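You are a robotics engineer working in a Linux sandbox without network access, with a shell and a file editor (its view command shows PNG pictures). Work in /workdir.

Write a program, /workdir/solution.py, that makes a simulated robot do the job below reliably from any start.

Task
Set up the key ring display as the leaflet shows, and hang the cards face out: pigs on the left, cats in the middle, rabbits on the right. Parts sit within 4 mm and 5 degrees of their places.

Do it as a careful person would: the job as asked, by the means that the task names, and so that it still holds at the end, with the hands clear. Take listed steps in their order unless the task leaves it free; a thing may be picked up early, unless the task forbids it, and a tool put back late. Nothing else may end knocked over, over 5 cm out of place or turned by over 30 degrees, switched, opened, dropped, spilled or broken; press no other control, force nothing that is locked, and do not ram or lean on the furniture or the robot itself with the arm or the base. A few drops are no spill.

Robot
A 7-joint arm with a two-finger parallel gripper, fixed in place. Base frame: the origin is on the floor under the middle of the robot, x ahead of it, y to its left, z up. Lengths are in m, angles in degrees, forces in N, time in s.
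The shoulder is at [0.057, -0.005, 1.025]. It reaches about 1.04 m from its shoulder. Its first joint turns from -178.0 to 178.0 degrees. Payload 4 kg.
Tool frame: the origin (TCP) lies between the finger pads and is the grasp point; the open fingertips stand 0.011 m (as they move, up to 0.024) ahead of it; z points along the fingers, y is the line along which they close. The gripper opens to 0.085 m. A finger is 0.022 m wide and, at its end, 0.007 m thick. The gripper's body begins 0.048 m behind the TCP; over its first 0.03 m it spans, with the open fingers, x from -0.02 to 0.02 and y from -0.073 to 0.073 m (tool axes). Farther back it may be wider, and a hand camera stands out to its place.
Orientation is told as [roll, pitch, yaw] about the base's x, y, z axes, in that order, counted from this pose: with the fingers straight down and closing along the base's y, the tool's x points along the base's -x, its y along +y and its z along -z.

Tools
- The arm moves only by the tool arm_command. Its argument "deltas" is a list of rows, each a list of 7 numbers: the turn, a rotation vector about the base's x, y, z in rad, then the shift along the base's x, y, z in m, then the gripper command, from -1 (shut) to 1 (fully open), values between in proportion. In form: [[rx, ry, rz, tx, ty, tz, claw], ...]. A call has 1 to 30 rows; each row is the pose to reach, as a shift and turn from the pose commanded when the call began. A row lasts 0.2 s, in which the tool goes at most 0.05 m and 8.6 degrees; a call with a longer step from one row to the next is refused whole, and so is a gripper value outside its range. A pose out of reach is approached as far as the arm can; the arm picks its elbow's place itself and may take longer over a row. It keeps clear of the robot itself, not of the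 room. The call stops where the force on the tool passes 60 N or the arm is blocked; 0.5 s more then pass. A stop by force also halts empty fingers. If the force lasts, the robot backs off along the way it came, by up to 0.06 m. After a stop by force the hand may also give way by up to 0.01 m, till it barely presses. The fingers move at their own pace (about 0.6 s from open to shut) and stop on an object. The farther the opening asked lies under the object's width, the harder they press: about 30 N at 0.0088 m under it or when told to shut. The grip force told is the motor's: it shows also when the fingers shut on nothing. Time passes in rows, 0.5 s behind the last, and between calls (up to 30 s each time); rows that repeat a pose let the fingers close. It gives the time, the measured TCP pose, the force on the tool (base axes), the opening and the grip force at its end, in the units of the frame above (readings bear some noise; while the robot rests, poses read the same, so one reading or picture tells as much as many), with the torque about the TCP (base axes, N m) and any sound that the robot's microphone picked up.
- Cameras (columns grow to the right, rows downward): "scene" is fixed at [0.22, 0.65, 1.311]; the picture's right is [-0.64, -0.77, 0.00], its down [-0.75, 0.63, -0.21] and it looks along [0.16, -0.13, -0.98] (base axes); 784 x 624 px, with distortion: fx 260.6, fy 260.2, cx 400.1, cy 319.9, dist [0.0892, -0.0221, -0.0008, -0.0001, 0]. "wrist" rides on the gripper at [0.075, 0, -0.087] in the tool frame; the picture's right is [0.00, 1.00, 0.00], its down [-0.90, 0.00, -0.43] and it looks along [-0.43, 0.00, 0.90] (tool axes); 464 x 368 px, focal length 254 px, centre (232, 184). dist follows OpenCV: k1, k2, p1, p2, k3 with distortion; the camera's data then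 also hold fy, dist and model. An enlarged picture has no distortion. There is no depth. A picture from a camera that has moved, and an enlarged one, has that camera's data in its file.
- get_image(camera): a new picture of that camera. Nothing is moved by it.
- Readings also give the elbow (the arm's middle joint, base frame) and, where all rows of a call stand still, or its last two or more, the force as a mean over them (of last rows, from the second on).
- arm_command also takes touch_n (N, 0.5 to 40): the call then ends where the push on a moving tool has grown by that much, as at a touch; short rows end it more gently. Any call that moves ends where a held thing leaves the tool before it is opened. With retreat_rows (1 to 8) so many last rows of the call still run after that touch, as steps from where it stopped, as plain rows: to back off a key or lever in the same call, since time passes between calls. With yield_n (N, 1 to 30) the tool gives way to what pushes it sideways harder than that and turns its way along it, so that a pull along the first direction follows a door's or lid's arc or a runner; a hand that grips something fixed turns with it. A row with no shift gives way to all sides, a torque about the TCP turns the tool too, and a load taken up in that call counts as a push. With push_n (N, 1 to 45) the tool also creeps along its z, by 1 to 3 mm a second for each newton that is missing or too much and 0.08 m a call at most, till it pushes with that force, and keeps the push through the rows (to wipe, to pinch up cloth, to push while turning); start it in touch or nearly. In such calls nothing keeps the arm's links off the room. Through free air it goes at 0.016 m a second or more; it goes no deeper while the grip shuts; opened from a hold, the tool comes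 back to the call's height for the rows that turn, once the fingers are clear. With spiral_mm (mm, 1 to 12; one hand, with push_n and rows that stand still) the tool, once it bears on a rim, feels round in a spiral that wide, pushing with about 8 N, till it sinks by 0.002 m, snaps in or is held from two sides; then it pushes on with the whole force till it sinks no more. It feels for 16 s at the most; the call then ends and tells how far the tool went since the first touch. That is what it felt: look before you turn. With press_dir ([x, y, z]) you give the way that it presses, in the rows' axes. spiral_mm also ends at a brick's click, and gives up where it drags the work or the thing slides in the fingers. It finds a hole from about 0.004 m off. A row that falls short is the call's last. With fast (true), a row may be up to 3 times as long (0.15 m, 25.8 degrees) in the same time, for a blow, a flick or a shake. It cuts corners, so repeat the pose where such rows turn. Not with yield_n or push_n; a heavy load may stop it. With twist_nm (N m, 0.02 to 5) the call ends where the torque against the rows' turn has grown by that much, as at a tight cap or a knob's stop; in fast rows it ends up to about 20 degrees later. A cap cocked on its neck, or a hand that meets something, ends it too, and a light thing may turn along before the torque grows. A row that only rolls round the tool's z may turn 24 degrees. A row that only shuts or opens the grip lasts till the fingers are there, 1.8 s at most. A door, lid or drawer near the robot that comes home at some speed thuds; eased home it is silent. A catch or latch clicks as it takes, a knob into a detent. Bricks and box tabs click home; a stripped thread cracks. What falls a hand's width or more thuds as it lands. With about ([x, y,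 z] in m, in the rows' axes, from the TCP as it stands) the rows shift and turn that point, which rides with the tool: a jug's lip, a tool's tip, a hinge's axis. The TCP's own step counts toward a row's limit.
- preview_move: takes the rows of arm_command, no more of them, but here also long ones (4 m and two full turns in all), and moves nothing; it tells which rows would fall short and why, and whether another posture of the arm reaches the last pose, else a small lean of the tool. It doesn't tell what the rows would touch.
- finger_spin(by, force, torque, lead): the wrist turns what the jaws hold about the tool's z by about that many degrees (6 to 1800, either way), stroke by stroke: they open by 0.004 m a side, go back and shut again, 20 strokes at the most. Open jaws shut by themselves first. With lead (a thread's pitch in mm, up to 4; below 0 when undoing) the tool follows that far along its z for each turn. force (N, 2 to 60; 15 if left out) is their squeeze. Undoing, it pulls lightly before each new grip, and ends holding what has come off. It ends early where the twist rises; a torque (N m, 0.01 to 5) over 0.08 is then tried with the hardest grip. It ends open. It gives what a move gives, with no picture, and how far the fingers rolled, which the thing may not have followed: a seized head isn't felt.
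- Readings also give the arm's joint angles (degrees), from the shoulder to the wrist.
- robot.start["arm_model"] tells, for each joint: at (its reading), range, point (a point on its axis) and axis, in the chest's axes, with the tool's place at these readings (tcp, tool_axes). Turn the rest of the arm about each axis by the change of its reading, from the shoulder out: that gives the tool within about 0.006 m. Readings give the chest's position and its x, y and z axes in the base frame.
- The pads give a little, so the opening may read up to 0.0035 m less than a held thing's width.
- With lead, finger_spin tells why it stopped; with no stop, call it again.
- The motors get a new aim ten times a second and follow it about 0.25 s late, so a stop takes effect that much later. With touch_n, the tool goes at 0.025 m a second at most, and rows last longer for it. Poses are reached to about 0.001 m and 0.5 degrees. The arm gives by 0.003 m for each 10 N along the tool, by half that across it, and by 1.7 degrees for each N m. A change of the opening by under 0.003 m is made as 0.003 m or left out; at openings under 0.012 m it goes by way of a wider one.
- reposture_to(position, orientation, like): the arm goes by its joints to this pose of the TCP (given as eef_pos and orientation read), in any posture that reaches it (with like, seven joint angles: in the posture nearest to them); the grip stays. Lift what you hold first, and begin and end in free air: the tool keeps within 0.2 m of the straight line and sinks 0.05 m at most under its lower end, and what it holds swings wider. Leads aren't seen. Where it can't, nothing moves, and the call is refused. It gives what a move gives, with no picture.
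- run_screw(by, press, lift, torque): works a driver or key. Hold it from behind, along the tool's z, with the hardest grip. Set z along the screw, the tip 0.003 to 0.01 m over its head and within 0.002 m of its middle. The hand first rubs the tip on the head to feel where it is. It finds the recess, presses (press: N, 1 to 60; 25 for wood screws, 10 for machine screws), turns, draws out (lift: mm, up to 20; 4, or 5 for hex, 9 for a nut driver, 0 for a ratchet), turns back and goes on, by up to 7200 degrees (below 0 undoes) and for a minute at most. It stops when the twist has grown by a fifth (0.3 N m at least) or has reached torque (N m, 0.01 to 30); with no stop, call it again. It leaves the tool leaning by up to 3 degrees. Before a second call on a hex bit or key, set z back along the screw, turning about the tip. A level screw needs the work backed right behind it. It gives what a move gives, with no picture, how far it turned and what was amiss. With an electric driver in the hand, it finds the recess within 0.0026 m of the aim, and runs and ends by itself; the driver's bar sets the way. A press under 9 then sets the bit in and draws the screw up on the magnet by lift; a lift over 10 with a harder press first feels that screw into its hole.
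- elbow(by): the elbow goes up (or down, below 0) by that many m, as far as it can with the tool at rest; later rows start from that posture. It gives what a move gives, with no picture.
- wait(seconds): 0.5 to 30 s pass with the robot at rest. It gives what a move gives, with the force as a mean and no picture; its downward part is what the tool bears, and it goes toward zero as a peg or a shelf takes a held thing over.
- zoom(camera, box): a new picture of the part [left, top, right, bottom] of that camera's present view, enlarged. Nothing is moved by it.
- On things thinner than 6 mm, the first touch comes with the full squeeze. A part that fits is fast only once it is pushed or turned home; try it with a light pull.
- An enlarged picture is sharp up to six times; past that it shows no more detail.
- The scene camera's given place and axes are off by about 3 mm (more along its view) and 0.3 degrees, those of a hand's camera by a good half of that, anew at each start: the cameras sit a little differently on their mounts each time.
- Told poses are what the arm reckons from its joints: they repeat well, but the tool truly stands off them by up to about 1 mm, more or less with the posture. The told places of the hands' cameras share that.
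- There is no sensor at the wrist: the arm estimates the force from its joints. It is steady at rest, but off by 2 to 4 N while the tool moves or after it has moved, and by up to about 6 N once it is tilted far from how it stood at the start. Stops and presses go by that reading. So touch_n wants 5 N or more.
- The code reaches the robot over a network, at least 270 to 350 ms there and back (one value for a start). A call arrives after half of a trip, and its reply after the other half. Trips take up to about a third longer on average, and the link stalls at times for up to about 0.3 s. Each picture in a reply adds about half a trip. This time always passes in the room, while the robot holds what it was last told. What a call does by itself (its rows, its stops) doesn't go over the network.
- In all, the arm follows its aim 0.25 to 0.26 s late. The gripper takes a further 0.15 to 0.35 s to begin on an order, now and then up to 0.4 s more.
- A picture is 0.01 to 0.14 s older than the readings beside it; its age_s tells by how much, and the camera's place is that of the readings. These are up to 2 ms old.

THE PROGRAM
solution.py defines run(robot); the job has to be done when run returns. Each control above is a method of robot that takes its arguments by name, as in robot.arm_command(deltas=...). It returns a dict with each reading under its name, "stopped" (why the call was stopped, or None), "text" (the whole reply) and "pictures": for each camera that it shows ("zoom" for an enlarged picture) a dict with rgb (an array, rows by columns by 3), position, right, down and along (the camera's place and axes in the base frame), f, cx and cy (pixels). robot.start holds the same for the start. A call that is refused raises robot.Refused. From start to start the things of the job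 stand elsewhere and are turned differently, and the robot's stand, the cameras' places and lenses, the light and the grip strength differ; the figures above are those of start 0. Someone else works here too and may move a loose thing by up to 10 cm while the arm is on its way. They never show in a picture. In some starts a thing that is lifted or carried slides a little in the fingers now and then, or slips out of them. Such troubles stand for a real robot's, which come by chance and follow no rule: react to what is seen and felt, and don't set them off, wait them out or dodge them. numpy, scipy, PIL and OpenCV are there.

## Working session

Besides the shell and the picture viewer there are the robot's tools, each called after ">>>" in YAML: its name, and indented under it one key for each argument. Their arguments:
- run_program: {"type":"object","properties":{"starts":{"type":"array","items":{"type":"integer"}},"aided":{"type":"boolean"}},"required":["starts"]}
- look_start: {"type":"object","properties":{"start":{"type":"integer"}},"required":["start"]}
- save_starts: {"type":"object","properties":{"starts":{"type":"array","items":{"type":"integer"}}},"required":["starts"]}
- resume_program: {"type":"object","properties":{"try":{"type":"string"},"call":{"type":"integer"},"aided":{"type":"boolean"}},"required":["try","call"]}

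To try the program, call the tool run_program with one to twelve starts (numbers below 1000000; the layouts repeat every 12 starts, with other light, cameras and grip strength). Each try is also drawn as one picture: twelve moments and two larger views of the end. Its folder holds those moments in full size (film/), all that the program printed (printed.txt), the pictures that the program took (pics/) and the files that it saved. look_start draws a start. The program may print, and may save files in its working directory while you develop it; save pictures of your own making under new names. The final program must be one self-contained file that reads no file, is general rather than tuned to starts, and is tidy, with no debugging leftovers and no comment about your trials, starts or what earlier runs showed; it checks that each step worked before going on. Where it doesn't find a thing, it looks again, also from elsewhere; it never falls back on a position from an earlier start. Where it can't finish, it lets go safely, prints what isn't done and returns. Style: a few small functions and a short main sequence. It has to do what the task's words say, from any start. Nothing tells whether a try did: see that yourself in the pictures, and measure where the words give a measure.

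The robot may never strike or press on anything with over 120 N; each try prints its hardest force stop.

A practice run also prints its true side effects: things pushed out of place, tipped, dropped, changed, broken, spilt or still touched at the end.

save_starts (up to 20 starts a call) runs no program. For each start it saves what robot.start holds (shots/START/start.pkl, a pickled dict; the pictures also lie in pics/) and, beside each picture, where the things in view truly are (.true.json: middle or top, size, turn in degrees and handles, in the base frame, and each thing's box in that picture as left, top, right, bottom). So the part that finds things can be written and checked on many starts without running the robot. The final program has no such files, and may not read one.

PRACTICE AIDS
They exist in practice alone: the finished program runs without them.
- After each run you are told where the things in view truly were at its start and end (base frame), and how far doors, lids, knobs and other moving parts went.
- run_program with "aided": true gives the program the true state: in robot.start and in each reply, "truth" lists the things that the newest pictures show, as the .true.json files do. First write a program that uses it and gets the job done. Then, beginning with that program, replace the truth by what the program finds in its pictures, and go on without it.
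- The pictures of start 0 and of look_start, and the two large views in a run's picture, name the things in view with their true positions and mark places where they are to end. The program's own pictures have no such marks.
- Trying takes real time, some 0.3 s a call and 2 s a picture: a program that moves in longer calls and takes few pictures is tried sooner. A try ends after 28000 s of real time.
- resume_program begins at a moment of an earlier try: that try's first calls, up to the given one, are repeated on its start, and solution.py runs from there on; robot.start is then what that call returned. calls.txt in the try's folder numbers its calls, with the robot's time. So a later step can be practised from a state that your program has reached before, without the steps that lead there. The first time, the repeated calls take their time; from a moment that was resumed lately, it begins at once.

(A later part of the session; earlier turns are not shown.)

```bash
cd /workdir; cat src/k_handle.py src/l_job.py
```

```text
# ---------------------------------------------------------------- handling

GOOD_ENOUGH = 5.0
LIGHT_SQUEEZE = 2.2 * MM
LOOSE = 2 * MM


class Handler:
    """Picks things up and puts them in their places."""

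    def __init__(self, eyes):
        self.eyes, self.arm, self.camera, self.bench = eyes, eyes.arm, eyes.camera, eyes.bench
        self.width, self.misses = OPEN, {}

    def plan_pick(self, things, goals):
        """The thing, grip and tool pose with which one of the things gets to a goal best, or None."""
        best = (np.inf, None)
        for with_rests in (False, True):
            for thing in things:
                costs, tools = grip_costs(self.bench, self.camera, thing, place_of(self.bench, thing), GRIPS[thing.kind], False)
                if np.isfinite(costs).any():
                    costs += stages(self.bench, self.camera, thing, goals, rests(self.bench, thing) if with_rests else [])[1]
                    k = costs.argmin()
                    best = min(best, (costs[k], (thing, GRIPS[thing.kind][k], tools[k])), key=itemgetter(0))
            if best[0] < GOOD_ENOUGH:
                break
        return best[1]

    def plan_put(self, goals):
        """The best place to go on to with the held thing as it sits in the fingers, and the tool pose there."""
        thing, grip = self.arm.held, Grip(inv(self.arm.hold), self.width, 0)
        for with_rests in (False, True):
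            between = rests(self.bench, thing) if with_rests else []
            costs, tools = zip(*[grip_costs(self.bench, self.camera, thing, place, [grip], True) for place in goals + between])
            costs = np.ravel(costs) + np.minimum(stages(self.bench, self.camera, thing, goals, between)[0], 50)
            if costs.min() < GOOD_ENOUGH:
                break
        if np.isinf(costs.min()):
            raise Trouble(f"there is no place for the {thing.kind.shape.name} as it is held")
        return (goals + between)[costs.argmin()], tools[costs.argmin()][0]

    def pick(self, thing, grip, tool):
        """Take a thing and lift it out. Nothing is taken where a close look shows that the grip won't do."""
        arm, bench = self.arm, self.bench
        (back,), (lifted,) = hand_way(place_of(bench, thing), tool[None])
        arm.fingers(grip.width + PLAY)
        arm.travel(back[-1], bench.obstacles(), [tool, lifted[-1]])
        relative, views = inv(thing.pose) @ tool, []
        for mm in (0.7, 0.5) if self.eyes.check_store(thing) else (3, 1):
            views.append(self.eyes.close_up(thing))
            moved, place = refit(thing, views, mm), place_of(bench, thing)
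            if agreement(thing.kind, thing.pose, views[-1:])[0] < 0.45:
                raise Trouble(f"the {thing.kind.shape.name} has been moved")
            if moved > 8 * MM or np.isinf(grip_costs(bench, self.camera, thing, place, [grip], False)[0][0]):
                return
            tool = shift(-Z * min(self.misses.get(thing, 0), 3) * 0.6 * MM) @ thing.pose @ relative
            arm.go(tool @ at(z=-28))
        if not (arm.feel(tool, tool[:3, 2], 4 * MM) or apart(arm.tool, tool)[0] < 3 * MM) or not self.grasp(thing, grip):
            self.misses[thing] = self.misses.get(thing, 0) + 1
            self.withdraw(thing.kind)
            raise Trouble(f"the {thing.kind.shape.name} could not be taken")
        if arm.line(shift(place.out * (place.depth + HANDLING[thing.kind].lift * MM)) @ arm.tool, 8 * MM):
            raise Trouble(f"the {thing.kind.shape.name} did not come out")
        self.eyes.check_hold()

    def grasp(self, thing, grip):
        """Close the fingers on a thing. Gives whether they hold it."""
        self.width = grip.width
        self.arm.fingers(grip.width - HANDLING[thing.kind].squeeze * MM)
        if -4 * MM < self.arm.width - grip.width < 2.5 * MM and self.arm.reply["gripper_force"] > 2:
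            seen = inv(self.arm.tool) @ Place(thing.kind, thing.pose).turned_like(self.arm.tool @ inv(grip.pose))
            thing.pose = self.arm.tool @ nudged(inv(grip.pose), step_between(inv(grip.pose), seen) * [0, 1, 0, 1, 0, 1])
            self.arm.gripped = self.arm.width
            self.arm.take(thing)
        return self.arm.held is thing

    def withdraw(self, kind, *first):
        """Go on through any poses given, let go, and draw the hand back, all without a pause."""
        arm, last = self.arm, first[-1] if first else self.arm.tool
        poses = np.array([*first, last, last, last, *straight(last, last @ at(z=-HANDLING[kind].back), 8 * MM)])
        arm.held = None
        arm.rows(step_between(arm.tool, poses), np.where(np.arange(len(poses)) > len(first), self.width + PLAY, arm.asked))

    def tool_at(self, place, gap):
        """The tool pose with which the held thing is out of the mouth of a place by gap."""
        return shift((place.depth + gap) * place.out) @ place.turned_like(self.arm.tool @ self.arm.hold) @ inv(self.arm.hold)

    def short_of(self, place):
        """How far the held thing still has to go into a place."""
        return (origin(self.arm.tool @ self.arm.hold) - origin(place.pose)) @ place.out

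    def lower(self, place, aside):
        """Bring the held thing into a place, feeling its way. Gives whether it got there."""
        legs = [(-5 * MM, MM)] * (place.depth > 0.012) + [(4 * MM - place.depth, 4 * MM)] * (not 0 < place.depth <= 0.012)
        legs += [(-place.depth - HANDLING[place.kind].press * MM, MM)]
        all(self.arm.feel(shift(aside) @ self.tool_at(place, gap), -place.out, 1.2 * pace) for gap, pace in legs)
        return self.short_of(place) < (min(0.45 * place.depth, 5 * MM) if place.mouths else 0.015)

    def slide(self, place, aside):
        """Let the held panel down its grooves, with a light grip that keeps it from jamming. Gives whether it got so
        near its seat that it will sink there by itself."""
        entered = self.arm.feel(shift(aside) @ self.tool_at(place, -14 * MM), -place.out, 1.8 * MM)
        if self.eyes.check_hold() < 3 * MM and entered:
            self.arm.fingers(self.width - 3 * MM)
            self.arm.feel(shift(aside) @ self.tool_at(place, -place.depth - 3 * MM), -place.out, 3 * MM, 9)
        return self.short_of(place) < 0.02

    def gives_way(self, place, stood):
        self.eyes.follow_place(place)
        FITLOG(None, 'push left %.1f yield %.1f' % (self.short_of(place) / MM, (stood - origin(place.pose)) @ place.out / MM), *[0] * 5)
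        return (stood - origin(place.pose)) @ place.out > 1.1 * MM

    def wiggle(self, place):
        """Circle with the held peg against the rim of its hole, widest the way that the camera judges worst."""
        closing, share = self.arm.tool[:3, 1], np.linspace([0], [1], 17)[1:]
        circles = 2.4 * np.sin(4 * np.pi * share) * unit(np.cross(closing, place.out)) + np.cos(4 * np.pi * share) * closing
        self.arm.follow(shift(np.sin(np.pi * share) ** 0.5 * circles * MM) @ self.arm.tool)

    def push(self, place, aside):
        """Start the held peg in its hole, with a light grip that lets it turn into line. The display gives way before
        the arm feels it, so the camera tells whether the peg has gone in."""
        started = shift(aside) @ self.tool_at(place, -4 * MM)
        self.arm.fingers(self.width - LIGHT_SQUEEZE)
        self.eyes.follow_place(place)
        stood = origin(place.pose)
        self.arm.line(started, 2 * MM, touch_n=12)
        if self.gives_way(place, stood):
            self.wiggle(place)
            return not self.gives_way(place, stood)
        return True

    def way_home(self, place, tool, left):
        """Tool poses that push a peg on by what is left of its way, and a little more."""
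        return straight(tool, shift(-(left + MM) * place.out) @ tool, 2.5 * MM)

    def loaded_pegs(self):
        return [step.mouths[0][0] for step in self.bench.placed if step.kind in CARDS]

    def reseat(self, step):
        """Take a peg that has worked loose by its tip, raise that into line with the hole, and push it home again."""
        arm, peg, place = self.arm, self.bench.placed[step], located(self.bench, step)
        costs, tools = grip_costs(self.bench, self.camera, peg, place, GRIPS[PEG], True)
        if np.isinf(costs.min()):
            raise Trouble("a loose peg can't be reached")
        self.width, relative = GRIPS[PEG][costs.argmin()].width, inv(place.pose) @ tools[costs.argmin()]
        arm.fingers(self.width + PLAY)
        arm.travel(place.pose @ relative @ at(z=-40), self.eyes.obstacles(), [place.pose @ relative])
        self.eyes.follow_place(place)
        if (out := self.eyes.gauge(peg, place)) is None:
            return
        arm.go(shift(origin(peg.pose @ at(z=25)) - origin(place.pose @ at(z=25))) @ place.pose @ relative, 8 * MM)
        arm.fingers(self.width - LIGHT_SQUEEZE)
        in_line = place.pose @ at(y=-1, z=out / MM) @ relative
        self.withdraw(PEG, *straight(arm.tool, in_line, 2.5 * MM), *self.way_home(place, in_line, out))
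        peg.pose = place.rest

    def firm_pegs(self):
        """Push home the pegs that two looks show to be well out: under its card, a peg creeps out while the
        display is leant on."""
        first = self.eyes.looseness(self.loaded_pegs())
        second = self.eyes.looseness([step for step in first if first[step] > LOOSE])
        for step in second:
            if first[step] + second[step] > 2 * LOOSE:
                self.reseat(step)

    def insert(self, place, miss):
        """Try to bring the held thing into a place and let it go there, aiming so far to the side that the camera
        judges worst. Gives whether it went in."""
        aside = miss * unit(np.cross(self.arm.tool[:3, 1], place.out) + 0.25 * rng.normal(size=3))
        aside -= (aside @ place.out) * place.out
        if place.mouths:
            self.arm.go(shift(aside) @ self.tool_at(place, 9 * MM))
            self.eyes.check_hold()
            self.arm.go(shift(aside) @ self.tool_at(place, 4 * MM))
        firm, pushed = self.arm.asked, place.kind is PEG and place.drawn in STEPS
        if (self.push if pushed else self.slide if place.depth > 0.05 else self.lower)(place, aside):
            self.withdraw(place.kind, *self.way_home(place, self.arm.tool, self.short_of(place)) if pushed else [])
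        elif self.arm.asked != firm:
            self.arm.fingers(firm)
        return not self.arm.held

    def put(self, place, tool):
        """Set the held thing into a place. It stays in the hand where it has slid so that the way has to be planned anew."""
        arm, thing = self.arm, self.arm.held
        (back,), (lifted,) = hand_way(place, tool[None])
        arm.travel(lifted[-1], self.eyes.obstacles(), [tool, back[-1]])
        if self.eyes.check_hold() > 4 * MM:
            return
        for miss in np.array([0, 1.3, -1.3, 0.3, 2.6, -2.6]) * MM:
            self.eyes.check_mouths(place)
            if self.insert(place, miss):
                break
            arm.line(self.tool_at(place, HANDLING[thing.kind].lift * MM), 5 * MM)
        else:
            raise Trouble(f"the {thing.kind.shape.name} did not go in")
        self.eyes.check_seat(thing, place)

    @contextmanager
    def trying(self, thing, tool):
        """Note the tool pose of a step that fails, so that another one is preferred from then on."""
        try:
            yield
        except Trouble:
            self.bench.failures += [tool] * (not thing.lost)
            raise

    def bring(self, things, goals):
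        """Take one of the things to one of the goals, by way of rests if need be. Gives the thing, or None if none
        can be gripped."""
        arm = self.arm
        for _ in range(16):
            if arm.held:
                things, (place, tool) = [arm.held], self.plan_put(goals)
                with self.trying(arm.held, tool):
                    self.put(place, tool)
                if place in goals and not arm.held:
                    return things[0]
            else:
                if things[0].kind is HEADER:
                    self.eyes.inspect(things[0])
                plan = self.plan_pick(things, goals)
                if not plan:
                    return None
                with self.trying(*plan[::2]):
                    self.pick(*plan)
        raise Trouble(f"the {things[0].kind.shape.name} does not get to its place")

    def park(self, thing, shunned=NO_BOXES):
        """Put a thing out of the way. Gives whether that could be done."""
        places = rests(self.bench, thing, shunned)
        return bool(places and self.bring([thing], places))

    def set_down(self, thing):
        """Lower the held thing onto the freest spot of the board, however it sits in the fingers, and let go."""
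        arm, bench = self.arm, self.bench
        tools = products(bench.frame @ SPOTS[::2], SPINS[::3], facing(-Z, X))
        tools = shift(Z * (bench.frame[2, 3] - apply(tools[0] @ arm.boxes(), CORNERS)[..., 2].min())) @ tools
        worth = clearance(tools[:, None] @ arm.boxes(), bench.boxes(thing), 0.06) - 0.02 * efforts(tools[:, None])[1].min(1)
        worth -= 0.1 * norm(origin(tools) - origin(bench.frame), axis=1)
        for tool in tools[np.argsort(-worth)[:8]]:
            if arm.reach(shift(0.05 * Z) @ tool, self.eyes.obstacles(), [tool]):
                arm.feel(shift(-0.03 * Z) @ tool, -Z, 3 * MM)
                self.withdraw(thing.kind)
                bench.things.remove(thing)
                return

    def loose(self, kinds=GRIPS):
        return [thing for thing in self.bench.things if thing.kind in kinds and thing not in self.bench.placed.values()]

    def free(self, things, goal):
        """Move away a loose neighbour that keeps the hand from these things or from their goal."""
        bodies = np.concatenate([all_boxes(things), goal.pose @ goal.kind.shape.boxes])
        zones = shift(np.array([origin(thing.pose) for thing in (*things, goal)])) @ box(160, 160, 400)
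        others = [other for other in self.loose() if other not in things and clearance(other.boxes[None], zones)[0] < 0]
        others.sort(key=lambda other: clearance(other.boxes[None], bodies, 0.1)[0])
        if not any(self.park(other, zones) for other in others):
            raise Trouble(f"the {things[0].kind.shape.name} can't be reached")

    def carry_out(self, step):
        """Do one step of the leaflet."""
        for _ in range(4):
            things = self.loose([step.kind])
            if not things:
                raise Trouble(f"a {step.kind.shape.name} is not to be seen")
            goal = located(self.bench, step)
            done = self.bring(things, [goal])
            if done:
                self.bench.placed[step] = done
                return
            self.free(things, goal)
        raise Trouble(f"the {step.kind.shape.name} can't be reached")


# ---------------------------------------------------------------- setting the plinth

WALL = 29.3 * MM
WALL_GRIPS = products(at(np.array([-110, 110]), 42.8), facing(-Z, X), HALF_TURNS[::3], shift(-Z * fingertip(WALL)))


def plinth_goal(bench):
    """Between the holders, facing the robot, where the hand gets at the display from the front and from above."""
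    return bench.frame @ at(0, origin(inv(bench.frame) @ shift(SHOULDER))[1] / MM + 545, 15)


def drag_ways(bench, count=300):
    """Ways to slide the plinth to its goal, the best first: four poses each, and the loose things that are in the way."""
    plinth = bench.one(PLINTH)
    start = level(plinth.pose)
    whole = step_between(start, plinth_goal(bench)) * [0, 0, 1, 1, 1, 0]
    knots = whole * np.sort(np.append(rng.uniform(0, 1, (count, 2)), [[0, 1]] * count, 1))[..., None]
    knots[:, 1:3] += rng.normal(size=(count, 2, 6)) * rng.uniform(0, 1, (count, 1, 1)) * [0, 0, 0.5, 0.06, 0.08, 0]
    ways = nudged(start, np.linspace(knots[:, :-1], knots[:, 1:], 20, axis=2).reshape(count, -1, 6))
    bodies, others = ways @ PLINTH.shape.boxes[0], [thing for thing in bench.things if thing is not plinth]
    room = np.array([clearance(bodies, thing.boxes) for thing in others]).T
    hit = room < np.array([min(0.012, clearance(bodies[:1, :1], thing.boxes)[0] - MM) for thing in others])
    cost = np.abs(np.diff(knots, axis=1)).sum(1) @ [0, 0, 0.3, 1, 1, 0] + 8 * (0.03 - np.maximum(room, 0.012)).sum(1)
    cost += hit @ [1 if thing.kind in GRIPS else 100 for thing in others]
    overhang = np.abs(origin(inv(bench.frame) @ ways)[..., 1])
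    cost += 100 * (overhang.max(1) > np.maximum(overhang[:, 0] + MM, 0.14))
    return [(nudged(start, knots[k]), list(itertools.compress(others, hit[k]))) for k in np.argsort(cost) if cost[k] < 100]


def drag_plan(bench):
    """The best way for the plinth that the arm can follow: its poses, the grip, and what has to be cleared away first."""
    for knots, in_the_way in drag_ways(bench)[:40]:
        way = np.concatenate([knots[:1]] + [straight(A, B, 8 * MM, 3) for A, B in zip(knots, knots[1:])])
        tools = way[None, ::3] @ WALL_GRIPS[:, None]
        room = clearance((tools[:, :, None] @ hand_boxes(WALL + 0.012)).reshape(len(tools), -1, 4, 4),
                         bench.boxes(bench.one(PLINTH), *in_the_way))
        cost = efforts(tools)[1].min(1) + np.where(room > 4 * MM, 30 * (0.03 - room), np.inf)
        if cost.min() < 3:
            return way, WALL_GRIPS[cost.argmin()], in_the_way
    raise Trouble("there is no way for the plinth")


def drag(hands, way, grip):
    """Slide the plinth along a way by the back wall of one of its sockets."""
    arm, eyes, plinth = hands.arm, hands.eyes, hands.bench.one(PLINTH)
    arm.fingers(WALL + 0.012)
    arm.travel(way[0] @ grip @ at(z=-70), eyes.obstacles(), way[::6] @ grip)
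    refit(plinth, [eyes.close_up(plinth)], 3)
    if apart(plinth.pose, way[0])[0] > 8 * MM:
        return
    tools = level(plinth.pose) @ inv(way[0]) @ way @ grip
    arm.go(tools[0] @ at(z=-25))
    hands.width = WALL + 5 * MM
    if arm.feel(tools[0], -Z, 4 * MM) and hands.grasp(plinth, Grip(grip, WALL, 0)):
        arm.follow(tools[1:], touch_n=20)
    hands.withdraw(PLINTH)
    eyes.inspect(plinth, 8)


def set_plinth(hands):
    """Slide the bare plinth to where the display is to stand."""
    bench = hands.bench
    for _ in range(8):
        distance, angle = apart(level(bench.one(PLINTH).pose), plinth_goal(bench))
        if distance < 0.012 and angle < 4:
            return
        way, grip, in_the_way = drag_plan(bench)
        zone = np.concatenate([way[::4] @ box(310, 145, 60), [way[-1] @ box(320, (-90, 80), 60)]])
        if not in_the_way:
            drag(hands, way, grip)
        elif not any(hands.park(thing, zone) for thing in in_the_way):
            raise Trouble("the plinth's way can't be cleared")
    raise Trouble("the plinth does not get to its place")


# ---------------------------------------------------------------- the job

def back_off(hands):
    """After a trouble: take the hand into free air, put down what it holds, and forget what has been lost."""
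    arm, bench = hands.arm, hands.bench
    for put_down in (hands.park, hands.set_down, hands.set_down):
        with suppress(Trouble):
            bench.things = [thing for thing in bench.things if not thing.lost]
            if (outside := arm.clear_of(arm.tool, hands.eyes.obstacles())) is not arm.tool:
                arm.line(outside, 4 * MM, touch_n=15)
            if arm.held:
                put_down(arm.held)


def undone(bench):
    return [step for step in STEPS if step not in bench.placed]


def run(robot):
    hands = Handler(Lookout(Arm(robot)))
    for _ in range(25):
        try:
            hands.eyes.look_over()
            if not undone(hands.bench):
                print("The display is set up.")
                return
            if len(hands.bench.placed) == 1:
                set_plinth(hands)
            for step in undone(hands.bench):
                hands.carry_out(step)
                hands.firm_pegs()
        except Trouble as trouble:
            print("Trouble:", trouble)
            back_off(hands)
    print("Not done:", ", ".join(step.kind.shape.name for step in undone(hands.bench)))
```

```bash
cd /workdir; cat src/j_look.py
```

```text
# ---------------------------------------------------------------- looking

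UNKNOWN = np.array([box(1000, 500, (0, 110)), box(1300, (200, 450), (0, 280))])
DISPLAY_FRONT = products(at(x=np.arange(-120, 121, 60)), at(z=np.arange(0, 241, 60)), at(y=-50))
PEG_TIP = np.array([((2.4, y, 25), Z) for y in (-1.5, -0.5, 0.5, 1.5)]
                   + [((0, 3.94 * s, z), s * Y) for s in (-1, 1) for z in (13, 17, 21)])


def surface_of(thing, most=60):
    """Some points on a thing, and the normals times areas that go with them."""
    spots = thing.kind.shape.spots
    spots = spots[rng.permutation(len(spots))[:most]]
    return apply(thing.pose, spots[:, 0]), spots[:, 1] @ thing.pose[:3, :3].T


def legibility(header, view):
    """How much the view looks like the text "little charms", upright on the front of a header at this pose."""
    x, z = np.meshgrid(np.arange(-80, 80.1, 1), np.arange(-20, 20.1, 1))
    points = np.stack([x, np.full(x.shape, -7.5), z], -1).reshape(-1, 3) * MM
    seen = view.sees(HEADER.shape, header, points).reshape(x.shape)
    letters, ascenders, gap = np.abs(z) < 6, np.abs(z - 10.5) < 2, (np.abs(z) < 6) & (np.abs(x + 16) < 4)
    if seen[letters].mean() < 0.4 or unit(origin(header) - view.eye) @ header[:3, 1] < 0.25:
        return 0
    light = view.features[2].take(view.project(header[None], points)[1][0]).reshape(x.shape)
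    ink = seen & (light > np.percentile(light[seen], 35) + 0.25)

    def inked(zone):
        return ink[zone].sum() / max(seen[zone].sum(), 1)

    upright = 2 * (inked(ascenders) - inked(ascenders[::-1, ::-1])) - inked(gap) + inked(gap[::-1, ::-1])
    return inked(letters) + upright - 3 * max(inked(z > 15), inked(z < -15)) - 0.05


class Lookout:
    """Keeps what is known of the bench up to date, with the hand's camera."""

    def __init__(self, arm):
        self.arm, self.camera, self.bench, self.surveys = arm, HandCamera(arm), Bench(AHEAD), 0

    def obstacles(self):
        return self.bench.obstacles(self.arm.held)

    def close_up(self, thing, points=None):
        return self.camera.close_up(thing.corners if points is None else points, self.bench.boxes(thing, part="screens"))

    def best_views(self, tools, points, areas, least_room):
        """Those of these tool poses from which a surface shows, the best first."""
        arm, screens = self.arm, self.bench.boxes(self.arm.held, part="screens")
        worth = -0.1 * efforts(tools[:, None], self.obstacles())[1].min(1) - np.array([0.3, 0.001]) @ apart(tools, arm.tool)
        room = clearance(tools[:, None] @ arm.boxes(), np.concatenate([self.obstacles(), STAND]))
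        possible = np.isfinite(worth) & (room >= least_room)
        sight = np.array([self.camera.sight(tool, points, areas, np.concatenate([screens, tool @ arm.screens()]))
                          for tool in tools[possible]])
        order = np.argsort(-worth[possible] - sight / sight.max(initial=0.01))
        return tools[possible][order[sight[order] > 0.03]]

    def visit(self, points, areas, count=400):
        """Go to where a surface shows well. Gives whether there is such a place."""
        ways = unit(unit(rng.normal(size=(count, 3)) * [1, 1, 0]) - Z * np.tan(rng.uniform(0.5, 1.5, (count, 1))))
        distances = np.maximum(1.3 * np.ptp(points, axis=0).max(), 0.17) + rng.uniform(0, 0.12, (count, 1))
        tools = self.camera.aimed(points.mean(0), ways, distances, rng.normal(size=(count, 3)))
        return any(self.arm.reach(tool, self.obstacles()) for tool in self.best_views(tools, points, areas, 0.03)[:5])

    def inspect(self, thing, mm=3):
        """Look closely at a thing from where it shows well."""
        if thing.kind is HEADER:
            return self.read(thing, mm)
        self.visit(*surface_of(thing))
        return refit(thing, [self.close_up(thing)], mm)

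    def read(self, header, mm):
        """Look at the faces of the header till its text shows, to tell which way it stands."""
        views, moved = [], 0
        for face in sorted(header.pose @ HALF_TURNS[::3], key=lambda T: T[:3, 1] @ (SHOULDER - origin(T))):
            points = origin(face @ products(at(x=np.arange(-100, 101, 25)), at(y=-7.5, z=np.array([-6, 12]))))
            if self.visit(points, np.tile(-face[:3, 1], (len(points), 1))):
                views.append(self.close_up(header))
                moved += refit(header, views, mm)
                scores = [sum(legibility(T, view) for view in views) for T in header.pose @ HALF_TURNS]
                header.pose = header.pose @ HALF_TURNS[np.argmax(scores)]
                if max(scores) > 0.3:
                    break
        return moved

    def check_store(self, thing):
        """Take a round thing that stands in its holder to be where the holder is seen to have it: being large, the
        holder shows better how far off it is. Gives whether the thing is such a one."""
        place = place_of(self.bench, thing)
        if place.base is not PEG_BLOCK:
            return False
        refit(self.bench.one(PEG_BLOCK), [self.close_up(self.bench.one(PEG_BLOCK))], 3)
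        thing.pose = located(self.bench, place.drawn).turned_like(thing.pose)
        return True

    def check_hold(self):
        """See how the held thing sits in the fingers. Gives how far that has changed."""
        arm, thing = self.arm, self.arm.held
        close = HANDLING[thing.kind].doubt * np.repeat([np.radians(1), MM], 3)
        spreads = [close] + [np.append(close[:3] * [1, swing, 1], [mm * MM, close[4], mm * MM]) for swing, mm in ((5, 4), (25, 10))]
        sight = origin(thing.pose) - origin(arm.tool @ self.camera.lens)
        axes = facing(sight, np.cross(arm.tool[:3, 1], sight))[:3, :3]
        moved = track(thing, thing.kind, [self.close_up(thing)], spreads, axes)
        arm.take(thing)
        return moved

    def peek(self, holder, point, out, count=200):
        """Shift the hand till it has a good view of a mouth from another side, and take that view."""
        across = facing(out, X + 0.3 * Y + 0.1 * Z, origin(holder.pose @ shift(point)))
        ring = origin(across @ SPINS[::2] @ at(x=13, z=1))
        steps = np.clip(rng.normal(size=(count, 6)), -1.3, 1.3) * rng.uniform(0.3, 1, (count, 1)) * np.repeat([0.22, 0.05], 3)
        ways = nudged(self.arm.tool, steps[:, None] * np.linspace([0], [1], 11))
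        room = clearance((ways[:, 1:, None] @ self.arm.boxes()).reshape(count, -1, 4, 4), self.obstacles(), 9 * MM)
        rays = unit(origin(ways[:, [0, -1]] @ self.camera.lens) - origin(across))
        parallax = norm(rays[:, 0] - rays[:, 1], axis=1) * (room > 8 * MM)
        tools = ways[parallax > min(0.2, 0.4 * parallax.max()), -1]
        for tool in self.best_views(tools, ring, np.tile(out, (len(ring), 1)), 8 * MM) if len(tools) else []:
            if np.abs(reaching(tool, self.arm.joints) - self.arm.joints).max() < 25:
                self.arm.line(tool)
                break
        return self.close_up(holder, apply(across, CORNERS * [0.04, 0.04, 0]))

    def follow(self, point, mm=2.5):
        """See from here where the display stands. Where it tips, it is taken to have shifted as it has at the point."""
        parts, whole = self.bench.display()
        local = inv(whole.pose) @ shift(point)
        views = [self.camera.close_up(whole.corners, self.bench.boxes(*parts, part="screens"))]
        with suppress(Hidden):
            track(whole, in_sight(whole, views), views, [slack(whole.kind, mm) * k for k in (1, 2, 4)], enough=0.6)
            self.bench.stand(shift(origin(whole.pose @ local) - origin(level(whole.pose) @ local)) @ level(whole.pose))

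    def follow_place(self, place):
        """Move a place in the display along with the display."""
        if place.drawn in STEPS:
            self.follow(origin(place.pose))
            place.pose = located(self.bench, place.drawn).pose

    def check_mouths(self, place):
        """Look at the mouths of a place from two sides, and move the place to where they are."""
        start = self.arm.tool
        self.follow_place(place)
        for holder, point in place.mouths:
            views = [self.close_up(holder), self.peek(holder, point, place.out)]
            self.arm.go(start)
            with suppress(Trouble if holder.kind is POST else Hidden):
                refit(holder, views, 1.3)
            place.pose = located(self.bench, place.drawn).pose

    def gauge(self, peg, place):
        """Find a peg in the display by its dark tip. Gives how far it is out of its hole, or None if the tip is hidden."""
        peg.pose = place.rest
        view = self.close_up(peg)
        tip, outward = np.swapaxes(PEG_TIP @ facing(Z, -origin(inv(peg.pose) @ view.camera))[:3, :3].T, 0, 1)
        if not view.project(place.pose @ sagging(np.array([0, 3.0])), (tip + 1.5 * outward) * MM)[2].all():
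            return None
        out, aside = np.reshape(np.meshgrid(np.arange(-0.6, 7, 0.2), np.arange(-6, 6.1, 0.5)), (2, -1))
        poses = place.pose @ sagging(out, aside)
        scores = darkness(view, poses, tip, outward)
        FITLOG(PEG, peg.pose, poses[scores.argmax()], [view], np.array([scores.max(), out[scores.argmax()]]), True, peg.pose[:3, :3])
        if scores.max() < 0.15:
            raise Trouble("a peg is not in its hole")
        peg.pose = poses[scores.argmax()]
        return out[scores.argmax()] * MM

    def looseness(self, steps):
        """How far the pegs of these steps are out of their holes, as far as three places show them."""
        outs = dict.fromkeys(steps)
        for _ in range(3):
            unseen = [step for step in steps if outs[step] is None]
            if unseen:
                tips = np.array([located(self.bench, step).rest @ at(z=25) for step in unseen])
                self.visit(origin(tips), unit(tips[:, :3, 1] + tips[:, :3, 2]))
                self.follow(origin(tips).mean(0))
                outs.update({step: self.gauge(self.bench.placed[step], located(self.bench, step)) for step in unseen})
        return {step: out or 0 for step, out in outs.items()}

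    def check_seat(self, thing, place):
        """See that a thing which has been let go at a place has stayed there."""
        thing.pose = landing(thing.kind, place.pose)
        if not place.mouths:
            self.inspect(thing, 6)
            return
        self.follow_place(place)
        thing.pose = place.rest
        if thing.kind is PEG and place.drawn in STEPS:
            self.gauge(thing, place)
        else:
            refit(thing, [self.close_up(thing)], 2)
        if not place.has(thing):
            raise Trouble(f"the {thing.kind.shape.name} does not sit right")

    def overlook(self, middle):
        """Go to where the bench shows round so many mm right of its middle, each time a little differently.
        Gives whether there is a way."""
        spread = np.linspace(0.5 * min(self.surveys, 1), 1.5, 40)
        a, b, up, yaw, tilt = rng.normal(size=(5, 40)) * np.array([[40], [50], [15], [25], [8]]) * spread
        eyes = self.bench.frame @ at(middle + a, b - 110, 480 + up) @ turn(Z, 90 + yaw) @ turn(Y, tilt - 30) @ turn(X, 180)
        tools, obstacles = eyes @ shift(-origin(self.camera.lens)), np.concatenate([self.obstacles(), self.bench.frame @ UNKNOWN])
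        return any(self.arm.reach(tool, obstacles) for tool in tools[efforts(tools[:, None])[1].min(1) < 2][:8])

    def find_board(self):
        """Find the kit's board with the scene camera, or else with the hand's."""
        frame = board_frame(self.arm.robot.get_image(camera="scene")["pictures"]["scene"])
        for middle in (0, 150, -150):
            if frame is None and self.overlook(middle):
                frame = board_frame(self.camera.wide_picture())
        if frame is None:
            raise Trouble("the kit is not to be seen")
        self.bench.frame = level(frame)

    def survey(self):
        """Take pictures of the whole bench, and of the display from its front."""
        arm, bench = self.arm, self.bench
        pictures = [self.camera.wide_picture() for middle in (380, 80, -250) if self.overlook(middle)]
        if not pictures:
            raise Trouble("the arm found no way to look at the bench")
        if self.camera.white is None:
            self.camera.calibrate(white_of([picture["rgb"] for picture in pictures]))
        if len(bench.placed) > 3:
            front = bench.placed[STEPS[0]].pose @ DISPLAY_FRONT
            if self.visit(origin(front), -front[:, :3, 1]):
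                pictures.append(self.camera.wide_picture())
        self.surveys += 1
        return [self.camera.view(picture, arm.screens()) for picture in pictures]

    def confirm(self, thing, views):
        """Whether a known thing is still where it was, as far as the views can tell."""
        for view in views:
            view.screen(self.bench.boxes(thing, self.arm.held, part="screens"))
        trial = replace(thing)
        try:
            return (agreement(thing.kind, thing.pose, views)[2] < 0.02
                    or refit(trial, views, 2) < 5 * MM and slid(thing.kind, trial.pose, views) is trial.pose)
        except Trouble as trouble:
            return isinstance(trouble, Hidden)

    def still_there(self, step):
        """Whether a close look shows the part of a step in the display."""
        part = self.bench.placed[step]
        for _ in range(2):
            try:
                self.visit(*surface_of(part))
                self.check_seat(part, located(self.bench, step))
                return True
            except Trouble:
                part.pose = located(self.bench, step).rest
        return False

    def check_display(self, views):
        """Find the display again, and strike off the parts that have left it: any that holds no later one, and
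        that the views don't bear out."""
        bench, (parts, whole) = self.bench, self.bench.display()
        for view in views:
            view.screen(bench.boxes(*parts, self.arm.held, part="screens"))
        starts = [whole.pose] * 2
        if agreement(whole.kind, whole.pose, views)[0] < 0.5:
            starts += [T for T in [bench.search(PLINTH, views) for _ in range(3)] if T is not None]
        found = fit(whole.kind, starts, views, slack(whole.kind, 4))
        bench.stand(level(whole.pose if found is None else found))
        for step in reversed(STEPS[1:]):
            if step in bench.placed and not any(earlier is step for later in bench.placed for earlier, _ in later.mouths):
                part = bench.placed[step]
                for view in views:
                    view.screen(bench.boxes(part, self.arm.held, part="screens"))
                edges, colour, share = agreement(part.kind, part.pose, views)
                if not (min(edges, colour) > 0.6 and share > 0.05 or self.still_there(step)):
                    bench.things.remove(bench.placed.pop(step))

    def take_stock(self, views):
        """Keep the things that are still there, and find the others: first where they belong, then anywhere."""
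        bench = self.bench
        sure = [self.arm.held, *bench.placed.values()]
        known, bench.things = [thing for thing in bench.things if thing in sure or self.confirm(thing, views)], []
        for view in views:
            view.screen(NO_BOXES)
        for thing in known:
            bench.add(thing, views * (thing is not self.arm.held))
        for spread, kind in itertools.product((leeway(0.1, 1, 4, 2), leeway(0.1, 3, 10, 6)), PACKING):
            bench.find(kind, bench.homes(kind), views, spread)
        bench.seek(views, PACKING)
        bench.reframe()
        for kind in (HEADER, PANEL, POST, PEG, *CARDS, FINIAL):
            bench.find(kind, bench.homes(kind), views, leeway(2 if kind in CARDS else 1, 1, 2, 1))
        for kind in bench.missing():
            if bench.placed and kind in GRIPS:
                bench.find(kind, np.array([place.rest for place in places_for(bench, kind, STEPS)]), views, slack(kind, 3))
        bench.seek(views)

    def rummage(self, views):
        """Look for what is missing in the patches of the bench that the views show worst, the largest first."""
        bench, points = self.bench, self.bench.floor_points()
        unseen = 1 / (1 + sum(view.project(EYE[None], points)[2][0] for view in views)) ** 3
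        near = norm(points[:, None] - points, axis=2) < 0.12
        for _ in range(4):
            patch = near[(near @ unseen).argmax()]
            if bench.missing() and self.visit(points[patch], unseen[patch, None] * Z):
                view = self.camera.view(self.camera.wide_picture(), self.arm.screens())
                for thing in bench.things:
                    account_for(thing, [view])
                bench.seek([view])
            unseen[patch] *= 0.01

    def look_over(self):
        """Find all things on the bench, from more places if need be, and see which steps are done."""
        bench = self.bench
        if not bench.things:
            self.find_board()
        views = self.survey()
        if len(bench.placed) == 1:
            bench.placed.clear()
        if bench.placed:
            self.check_display(views)
        self.take_stock(views)
        bench.placed[STEPS[0]] = bench.one(PLINTH)
        if bench.missing() and bench.one(LEAFLET):
            self.rummage(views)
        for step in STEPS[1:]:
            for thing in bench.all(step.kind):
                if thing not in (self.arm.held, *bench.placed.values()) and located(bench, step).has(thing):
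                    bench.placed.setdefault(step, thing)
        bench.stand(level(bench.one(PLINTH).pose))
```

```bash
cd /workdir; cat src/g_bench.py src/e_kit.py
```

```text
# ---------------------------------------------------------------- finding things on the bench

WORK_AREA = box(1120, (-215, 380), 2000)
PEG_RIMS = MM * np.array([[((0, y, 19 * s), (0, y, 32 * s)) for y in (-2, 0, 2)] for s in (-1, 1)]
                         + [[((0, 2 * s, z), (0, 7 * s, z)) for z in (-17, 0, 17)] for s in (-1, 1)])


def lowest(shape, poses):
    """The height of the lowest corner at each pose."""
    return apply(poses[..., None, :, :] @ shape.boxes, CORNERS)[..., 2].min((-1, -2))


def within(region, points):
    return (np.abs(apply(inv(region), points)) < 1).all(-1)


def all_boxes(things, part="boxes"):
    return np.concatenate([NO_BOXES] + [getattr(thing, part) for thing in things])


def best_few(poses, scores, count):
    """The best poses that differ from each other."""
    poses, kept = poses[np.argsort(-scores)], []
    while len(poses) and len(kept) < count:
        kept.append(poses[0])
        distance, angle = apart(poses, poses[0])
        poses = poses[(distance > 0.015) | (angle > 25)]
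    return np.array(kept)


def patches(view, colour, join, wanted, count=800):
    """Rays through the patches of a colour, most of them near a patch's middle; gaps of join pixels are closed."""
    mask = cv2.morphologyEx(np.uint8(view.map(colour, 2) > 0.1), cv2.MORPH_CLOSE, np.ones((join, join)))
    _, labels, stats, middles = cv2.connectedComponentsWithStats(mask)
    rows, columns = np.nonzero(labels)
    pixels, labels = np.stack([columns, rows], 1), labels[rows, columns]
    chance = wanted(view.rays(pixels)) / np.sqrt(stats[labels, cv2.CC_STAT_AREA])
    if not chance.any():
        return np.zeros((0, 3))
    drawn = rng.choice(len(pixels), count, p=chance / chance.sum())
    middles = middles[labels[drawn]]
    return view.rays(middles + (pixels[drawn] - middles) * rng.uniform(0, 1, (count, 1)) ** 2)


def account_for(thing, views):
    """Take what a thing hides in these views as out of sight, and its colour as explained."""
    for view in views:
        view.screen(thing.screens, afresh=False)
        for colour in {thing.kind.colour, "white"} if thing.kind in CARDS else {thing.kind.colour}:
            view.spend(colour, thing.boxes)


def standing_out(poses, views):
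    """For pegs at these poses: how much darker they are than what lies past their ends and sides, at the least.
    The shadow at the foot of a block looks like a peg in all but this."""
    total, count = np.zeros((2, len(poses), len(PEG_RIMS)))
    for view in views:
        _, index, seen = view.project(poses @ turn(Z, heading(origin(inv(poses) @ view.camera))), PEG_RIMS.reshape(-1, 3))
        light, seen = view.features[2].take(index).reshape(-1, 4, 3, 2), seen.reshape(-1, 4, 3, 2).all(3)
        total += (np.minimum(light[..., 1] - light[..., 0], 0.5) * seen).sum(2)
        count += seen.sum(2)
    return (total / (count + 0.5)).min(1)


class Bench:
    """What is known of the bench: the frame of the kit's board, the things on and around it, the part that each
    finished step has placed, and the tool poses at which something has failed."""

    def __init__(self, frame):
        self.frame, self.things, self.placed, self.failures = frame, [], {}, []

    def all(self, kind):
        return [thing for thing in self.things if thing.kind is kind]

    def one(self, kind):
        if not self.all(kind):
            raise Trouble(f"the {kind.shape.name} is not to be seen")
        return self.all(kind)[0]

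    def boxes(self, *without, part="boxes"):
        return all_boxes([thing for thing in self.things if thing not in without], part)

    def ground(self):
        return self.frame @ [BOARD, TABLE]

    def obstacles(self, *without):
        return np.concatenate([self.ground(), self.frame @ WALLS, self.boxes(*without)])

    def reframe(self):
        """Set the frame of the board by its holders, if they stand as packed."""
        seen, packed = origin(np.array([self.one(kind).pose for kind in PACKING])), origin(np.array(list(PACKING.values())))
        twist = turn(Z, heading(seen[1:].mean(0) - seen[0]) - heading(packed[1:].mean(0) - packed[0]))
        frame = shift(seen.mean(0)) @ twist @ shift(-packed.mean(0))
        if norm(apply(frame, packed) - seen, axis=1).max() < 6 * MM:
            self.frame = frame

    def display(self):
        """The broad parts of the display so far, and all of them as one thing."""
        broad = {step: part for step, part in self.placed.items() if step.kind in (PLINTH, POST, PANEL, HEADER)}
        shape = joined(*[(step.kind.shape, step.pose) for step in broad])
        return broad.values(), Thing(Kind(shape, "red wood", 1, [EYE], least=(0.45, 0, 0)), level(self.one(PLINTH).pose))

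    def stand(self, T):
        """Take the display to stand at this pose, with all its parts in their places."""
        for step, part in self.placed.items():
            part.pose = T @ step.rest

    def homes(self, kind):
        """The poses in which a kind of part is packed."""
        if kind in LAID_OUT:
            return self.frame @ np.reshape(LAID_OUT[kind], (-1, 4, 4))
        holder, poses, _ = SLOTS[kind]
        return self.one(holder).pose @ poses @ (at(y=-3.3) @ turn(X, 6) if kind in CARDS else EYE)

    def floor(self):
        """The boxes that things can lie on."""
        return np.concatenate([self.ground(), all_boxes([thing for thing in self.things if thing.kind in (PLINTH, *PACKING)])])

    def holds(self, points):
        """Which points are on the part of the bench where things may lie."""
        behind = [within(thing.pose @ box(440, (0, 400), 1000), points) for thing in self.all(LEAFLET)]
        return within(self.frame @ WORK_AREA, points) & ~np.any(behind, 0)

    def floor_points(self):
        """A grid of points just over all on which things may lie."""
        eye = origin(self.frame) + 20 * Z
        ways = origin(self.frame @ products(at(x=np.arange(-550, 551, 22)), at(y=np.arange(-180, 331, 22)))) - eye
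        points = eye + ways * entering(eye, ways, self.floor())[:, None] + 5 * MM * Z
        return points[self.holds(points)]

    def guesses(self, kind, view):
        """Poses in which a thing would lie where the view shows its colour."""
        def reach(rays, height):
            return view.eye + rays * ((height - view.eye[2]) / rays[:, 2])[:, None]

        rays = np.concatenate([patches(view, kind.colour, join, lambda rays: self.holds(reach(rays, self.frame[2, 3])))
                               for join in (7, 55)])
        poses = turn(Z, rng.uniform(0, 360, len(rays))) @ rng.choice(kind.lies, len(rays))
        if kind in CARDS and len(poses):
            poses = pose(spin(rng.normal(size=(len(rays), 3)) * 0.15)) @ poses
        heights = view.eye[2] + rays[:, 2] * np.minimum(entering(view.eye, rays, self.floor()), 2)
        poses[:, :3, 3] = reach(rays, heights - lowest(kind.shape, poses))
        return poses

    def search(self, kind, views):
        """Look all over the views for one more thing of a kind."""
        poses = self.homes(kind) if kind is LEAFLET else np.concatenate([self.guesses(kind, view) for view in views])
        if not len(poses):
            return None

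        def bonus(poses):
            return 3 * len(views) * standing_out(poses, views) if kind is PEG else 0

        tilt = 12 if kind in CARDS else 2 if kind is FINIAL else 0.7
        poses = best_few(poses, match(kind.shape, poses, views, 4 * MM) + bonus(poses), 10)
        poses, scores = climb(kind.shape, poses, views, leeway(tilt, 10, 10, 4))
        poses = best_few(poses, scores + bonus(poses), 8 // len(kind.alike) if kind in CARDS else 1)
        found = fit(kind, products(poses, kind.alike), views, leeway(tilt / 2, 3, 3, 2))
        return None if found is None or kind is PEG and standing_out(found[None], views)[0] < 0.15 else found

    def missing(self):
        return [kind for kind in KINDS if len(self.all(kind)) < kind.count]

    def add(self, thing, views):
        self.things.append(thing)
        account_for(thing, views)

    def seek(self, views, kinds=KINDS):
        """Add the missing things that the views show."""
        for kind in kinds:
            for _ in range(kind.count + 1):
                if kind in self.missing() and (found := self.search(kind, views)) is not None:
                    self.add(Thing(kind, settled(kind, found)), views)

    def find(self, kind, starts, views, spread):
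        """Add a thing of this kind at each of the starts where the views show one."""
        for start in starts[np.argsort(-match(kind.shape, starts, views, 2 * MM))]:
            if len(self.all(kind)) < kind.count and agreement(kind, start, views)[1] > 0.5 * kind.least[1]:
                found = fit(kind, [start] * 2, views, spread)
                if found is not None:
                    self.add(Thing(kind, settled(kind, found)), views)


# ---------------------------------------------------------------- the kit
# Each part has the axes it will have in the display: x to the right, y to the back, z up.

FRONT = turn(X, 90)
HALF_TURNS = np.array([EYE, turn(X, 180), turn(Y, 180), turn(Z, 180)])
SPINS = turn(Z, np.arange(0.0, 360, 15))
COLUMNS = (-62, 0, 62)


@dataclass(eq=False)
class Kind:
    """A kind of thing: its shape and colour, how many there are, how it can lie, and which turns leave it the same."""
    shape: Shape
    colour: str
    count: int
    lies: list
    alike: np.ndarray = field(default_factory=lambda: EYE[None])
    same: np.ndarray = field(default_factory=lambda: EYE[None])
    least: tuple = (0.45, 0.45, 0.01)


@dataclass(eq=False)
class Thing:
    kind: Kind
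    pose: np.ndarray
    lost: bool = False

    @property
    def boxes(self):
        return self.pose @ self.kind.shape.boxes

    @property
    def corners(self):
        return apply(self.boxes, CORNERS).reshape(-1, 3)

    @property
    def screens(self):
        return self.pose @ self.kind.shape.screens


def plinth():
    shape = Shape("plinth", 12).block(box(280, 114.6, 30), "red wood")
    for x in (-110, 110):
        shape.mark(at(x, 12.5, 15), 30.9, 30.9, weight=4)
    return shape.mark(at(y=-57.5) @ FRONT, 152, 20, "grey")


def post():
    shape = Shape("post", 9).block(box(29.8, 29.8, (-109, 111)), "red wood", 2).solid(box(26, 26, (-111, -109)))
    shape.line([(14.9, 7.9, 111), (14.9, 7.9, -87), (14.9, -7.9, -87), (14.9, -7.9, 111)], X)
    shape.line([(14.9, 7.9, -87), (14.9, -7.9, -87)], X, weight=5)
    shape.line([(14.9, 7.9, 111), (6.2, 7.9, 111), (6.2, -7.9, 111), (14.9, -7.9, 111)], Z, weight=3)
    return shape.mark(at(-4.5, 0, 111), 8.7, 8.7, round=True, weight=3)


def panel():
    shape = Shape("panel", 10).block(box(206, 15, 84), "pale wood", 3)
    for x in COLUMNS:
        shape.mark(at(x, -7.5, 28) @ FRONT, 8.7, 8.9, "dark", round=True, weight=3)
    return shape


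def header():
    return Shape("header", 9).block(box(206, 15, 52), "green", 3)


def finial():
    egg = [(10.6 * np.sin(a), -14.2 * np.cos(a)) for a in np.radians(np.arange(20, 181, 16))]
    shape = Shape("finial", 3).turned([(0, -21), (4, -21), (4, -13)], "").bare(box(50, 50, 50))
    shape.turned(egg, "white", rounded=True).screened(box(12, 12, 16))
    return shape.solid(box(19, 19, (-13, 14)), box(7.6, 7.6, (-21, -13)), screen=False)


def peg():
    profile = [(0, -25), (2.7, -25), (3.94, -23), (3.94, 23), (2.7, 25), (0, 25)]
    return Shape("peg", 4).turned(profile, "dark wood").bare(box(9, 9, (24, 26))).solid(box(7.6, 7.6, 50), screen=False).screened(box(5, 5, 48))


def card(colour):
    shape = Shape(colour + " card", 4).block(box(46, 2.3, 76), colour).solid(box(20, (-13, -1), (-22, -2)))
    shape.mark(at(0, -1.15, -4.5) @ FRONT, 41, 41, "grey").bare(box(26, 9, (-25, 2)))
    for side in (FRONT, inv(FRONT)):
        shape.mark(at(z=26.3) @ side @ at(z=1.15), 12, 12, "-" + colour, round=True, weight=3)
    return shape


def holder(name, size, places, opening, round=False):
    """A block of the kit, with its origin under its middle and slots or holes in its top."""
    shape = Shape(name, 11).block(box(*size[:2], (0, size[2])), "pale wood")
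    shape.colours[shape.spots[:, 1, 2] > 0] = "bright wood"
    for x, y in places:
        shape.mark(at(x, y, size[2]), *opening, round=round)
    return Kind(shape, "bright wood", 1, [EYE], least=(0.4, 0.05, 0.05))


def leaflet():
    sheet = Shape("leaflet", 20).block(box(420, (0, 3), (0, 297)), "white")
    return joined((sheet, turn(X, -30))).solid(box(420, (60, 150), (0, 90)), screen=False)


FLAT = [turn(X, 90), turn(X, -90)]
PLINTH = Kind(plinth(), "red wood", 1, [EYE], HALF_TURNS[::3], least=(0.55, 0.3, 0.01))
POST = Kind(post(), "red wood", 2, [turn(Y, -90), EYE], products(HALF_TURNS[:2], SPINS[::6]), least=(0.55, 0.3, 0.01))
PANEL = Kind(panel(), "pale wood", 2, [EYE, *FLAT], HALF_TURNS, least=(0.45, 0.35, 0.01))
HEADER = Kind(header(), "green", 1, [EYE, turn(Y, 90), *FLAT], HALF_TURNS, least=(0.35, 0.5, 0.01))
FINIAL = Kind(finial(), "white", 2, [EYE, turn(X, 84)], same=SPINS)
PEG = Kind(peg(), "dark wood", 6, [FRONT], same=products(HALF_TURNS[:2], SPINS), least=(0.5, 0.15, 0.01))
CARDS = [Kind(card(colour), colour, 2, FLAT * 2 + list(turn(X, np.array([30.0, 60, 120, -30, -60, -120]))), HALF_TURNS)
         for colour in ("pink", "yellow", "blue")]

RACK_SLOTS = [(0, y) for y in (-55, 0, 55)]
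CARD_SLOTS = list(itertools.product((-80, 0, 80), (-35, 35)))
PEG_HOLES = list(itertools.product((-82.5, -27.5, 27.5, 82.5), (-27.5, 27.5)))
RACK = holder("rack", (230, 150, 20), RACK_SLOTS, (209, 18))
CARD_BLOCK = holder("card block", (230, 110, 18), CARD_SLOTS, (48, 3.4))
PEG_BLOCK = holder("peg block", (210, 100, 20), PEG_HOLES, (9, 9), round=True)
LEAFLET = Kind(leaflet(), "white", 1, [EYE], least=(0.4, 0.35, 0.01))

KINDS = [RACK, CARD_BLOCK, PEG_BLOCK, LEAFLET, PLINTH, HEADER, *CARDS, FINIAL, PANEL, POST, PEG]

# How the kit is packed on its board, and where in each holder the parts stand.
PACKING = {RACK: at(-295.6, 73.5), CARD_BLOCK: at(295, 75.7), PEG_BLOCK: at(290.3, -89)}
AHEAD = at(290, 490, 750) @ turn(Z, -45)    # about where the bench is, seen from the robot
WALLS = np.array([box((-900, -540), 2000, (0, 1500)), box(2000, (330, 700), (0, 1500)), box((680, 900), 2000, (0, 1500))])
BOARD, TABLE = box(880, 330, (-9, 0)), box(1400, (-230, 700), (-300, -9))
SLOTS = {**{kind: (RACK, products(at(*np.transpose(RACK_SLOTS), height), HALF_TURNS[::3]), 14)
            for kind, height in ((PANEL, 48), (HEADER, 32))},
         PEG: (PEG_BLOCK, at(*np.transpose(PEG_HOLES), 31), 14), FINIAL: (PEG_BLOCK, at(*np.transpose(PEG_HOLES), 32.8), 8.2),
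         **{kind: (CARD_BLOCK, products(at(*np.transpose(CARD_SLOTS), 43), HALF_TURNS[::3]), 13) for kind in CARDS}}
LAID_OUT = {**PACKING, POST: at(-290, np.array([-62, -127]), 15) @ turn(Y, -90),
            LEAFLET: products(at(x=np.arange(-400, 401, 20)), at(y=np.arange(190, 331, 14), z=-9), turn(Z, np.arange(-15.0, 16, 5)))}
```

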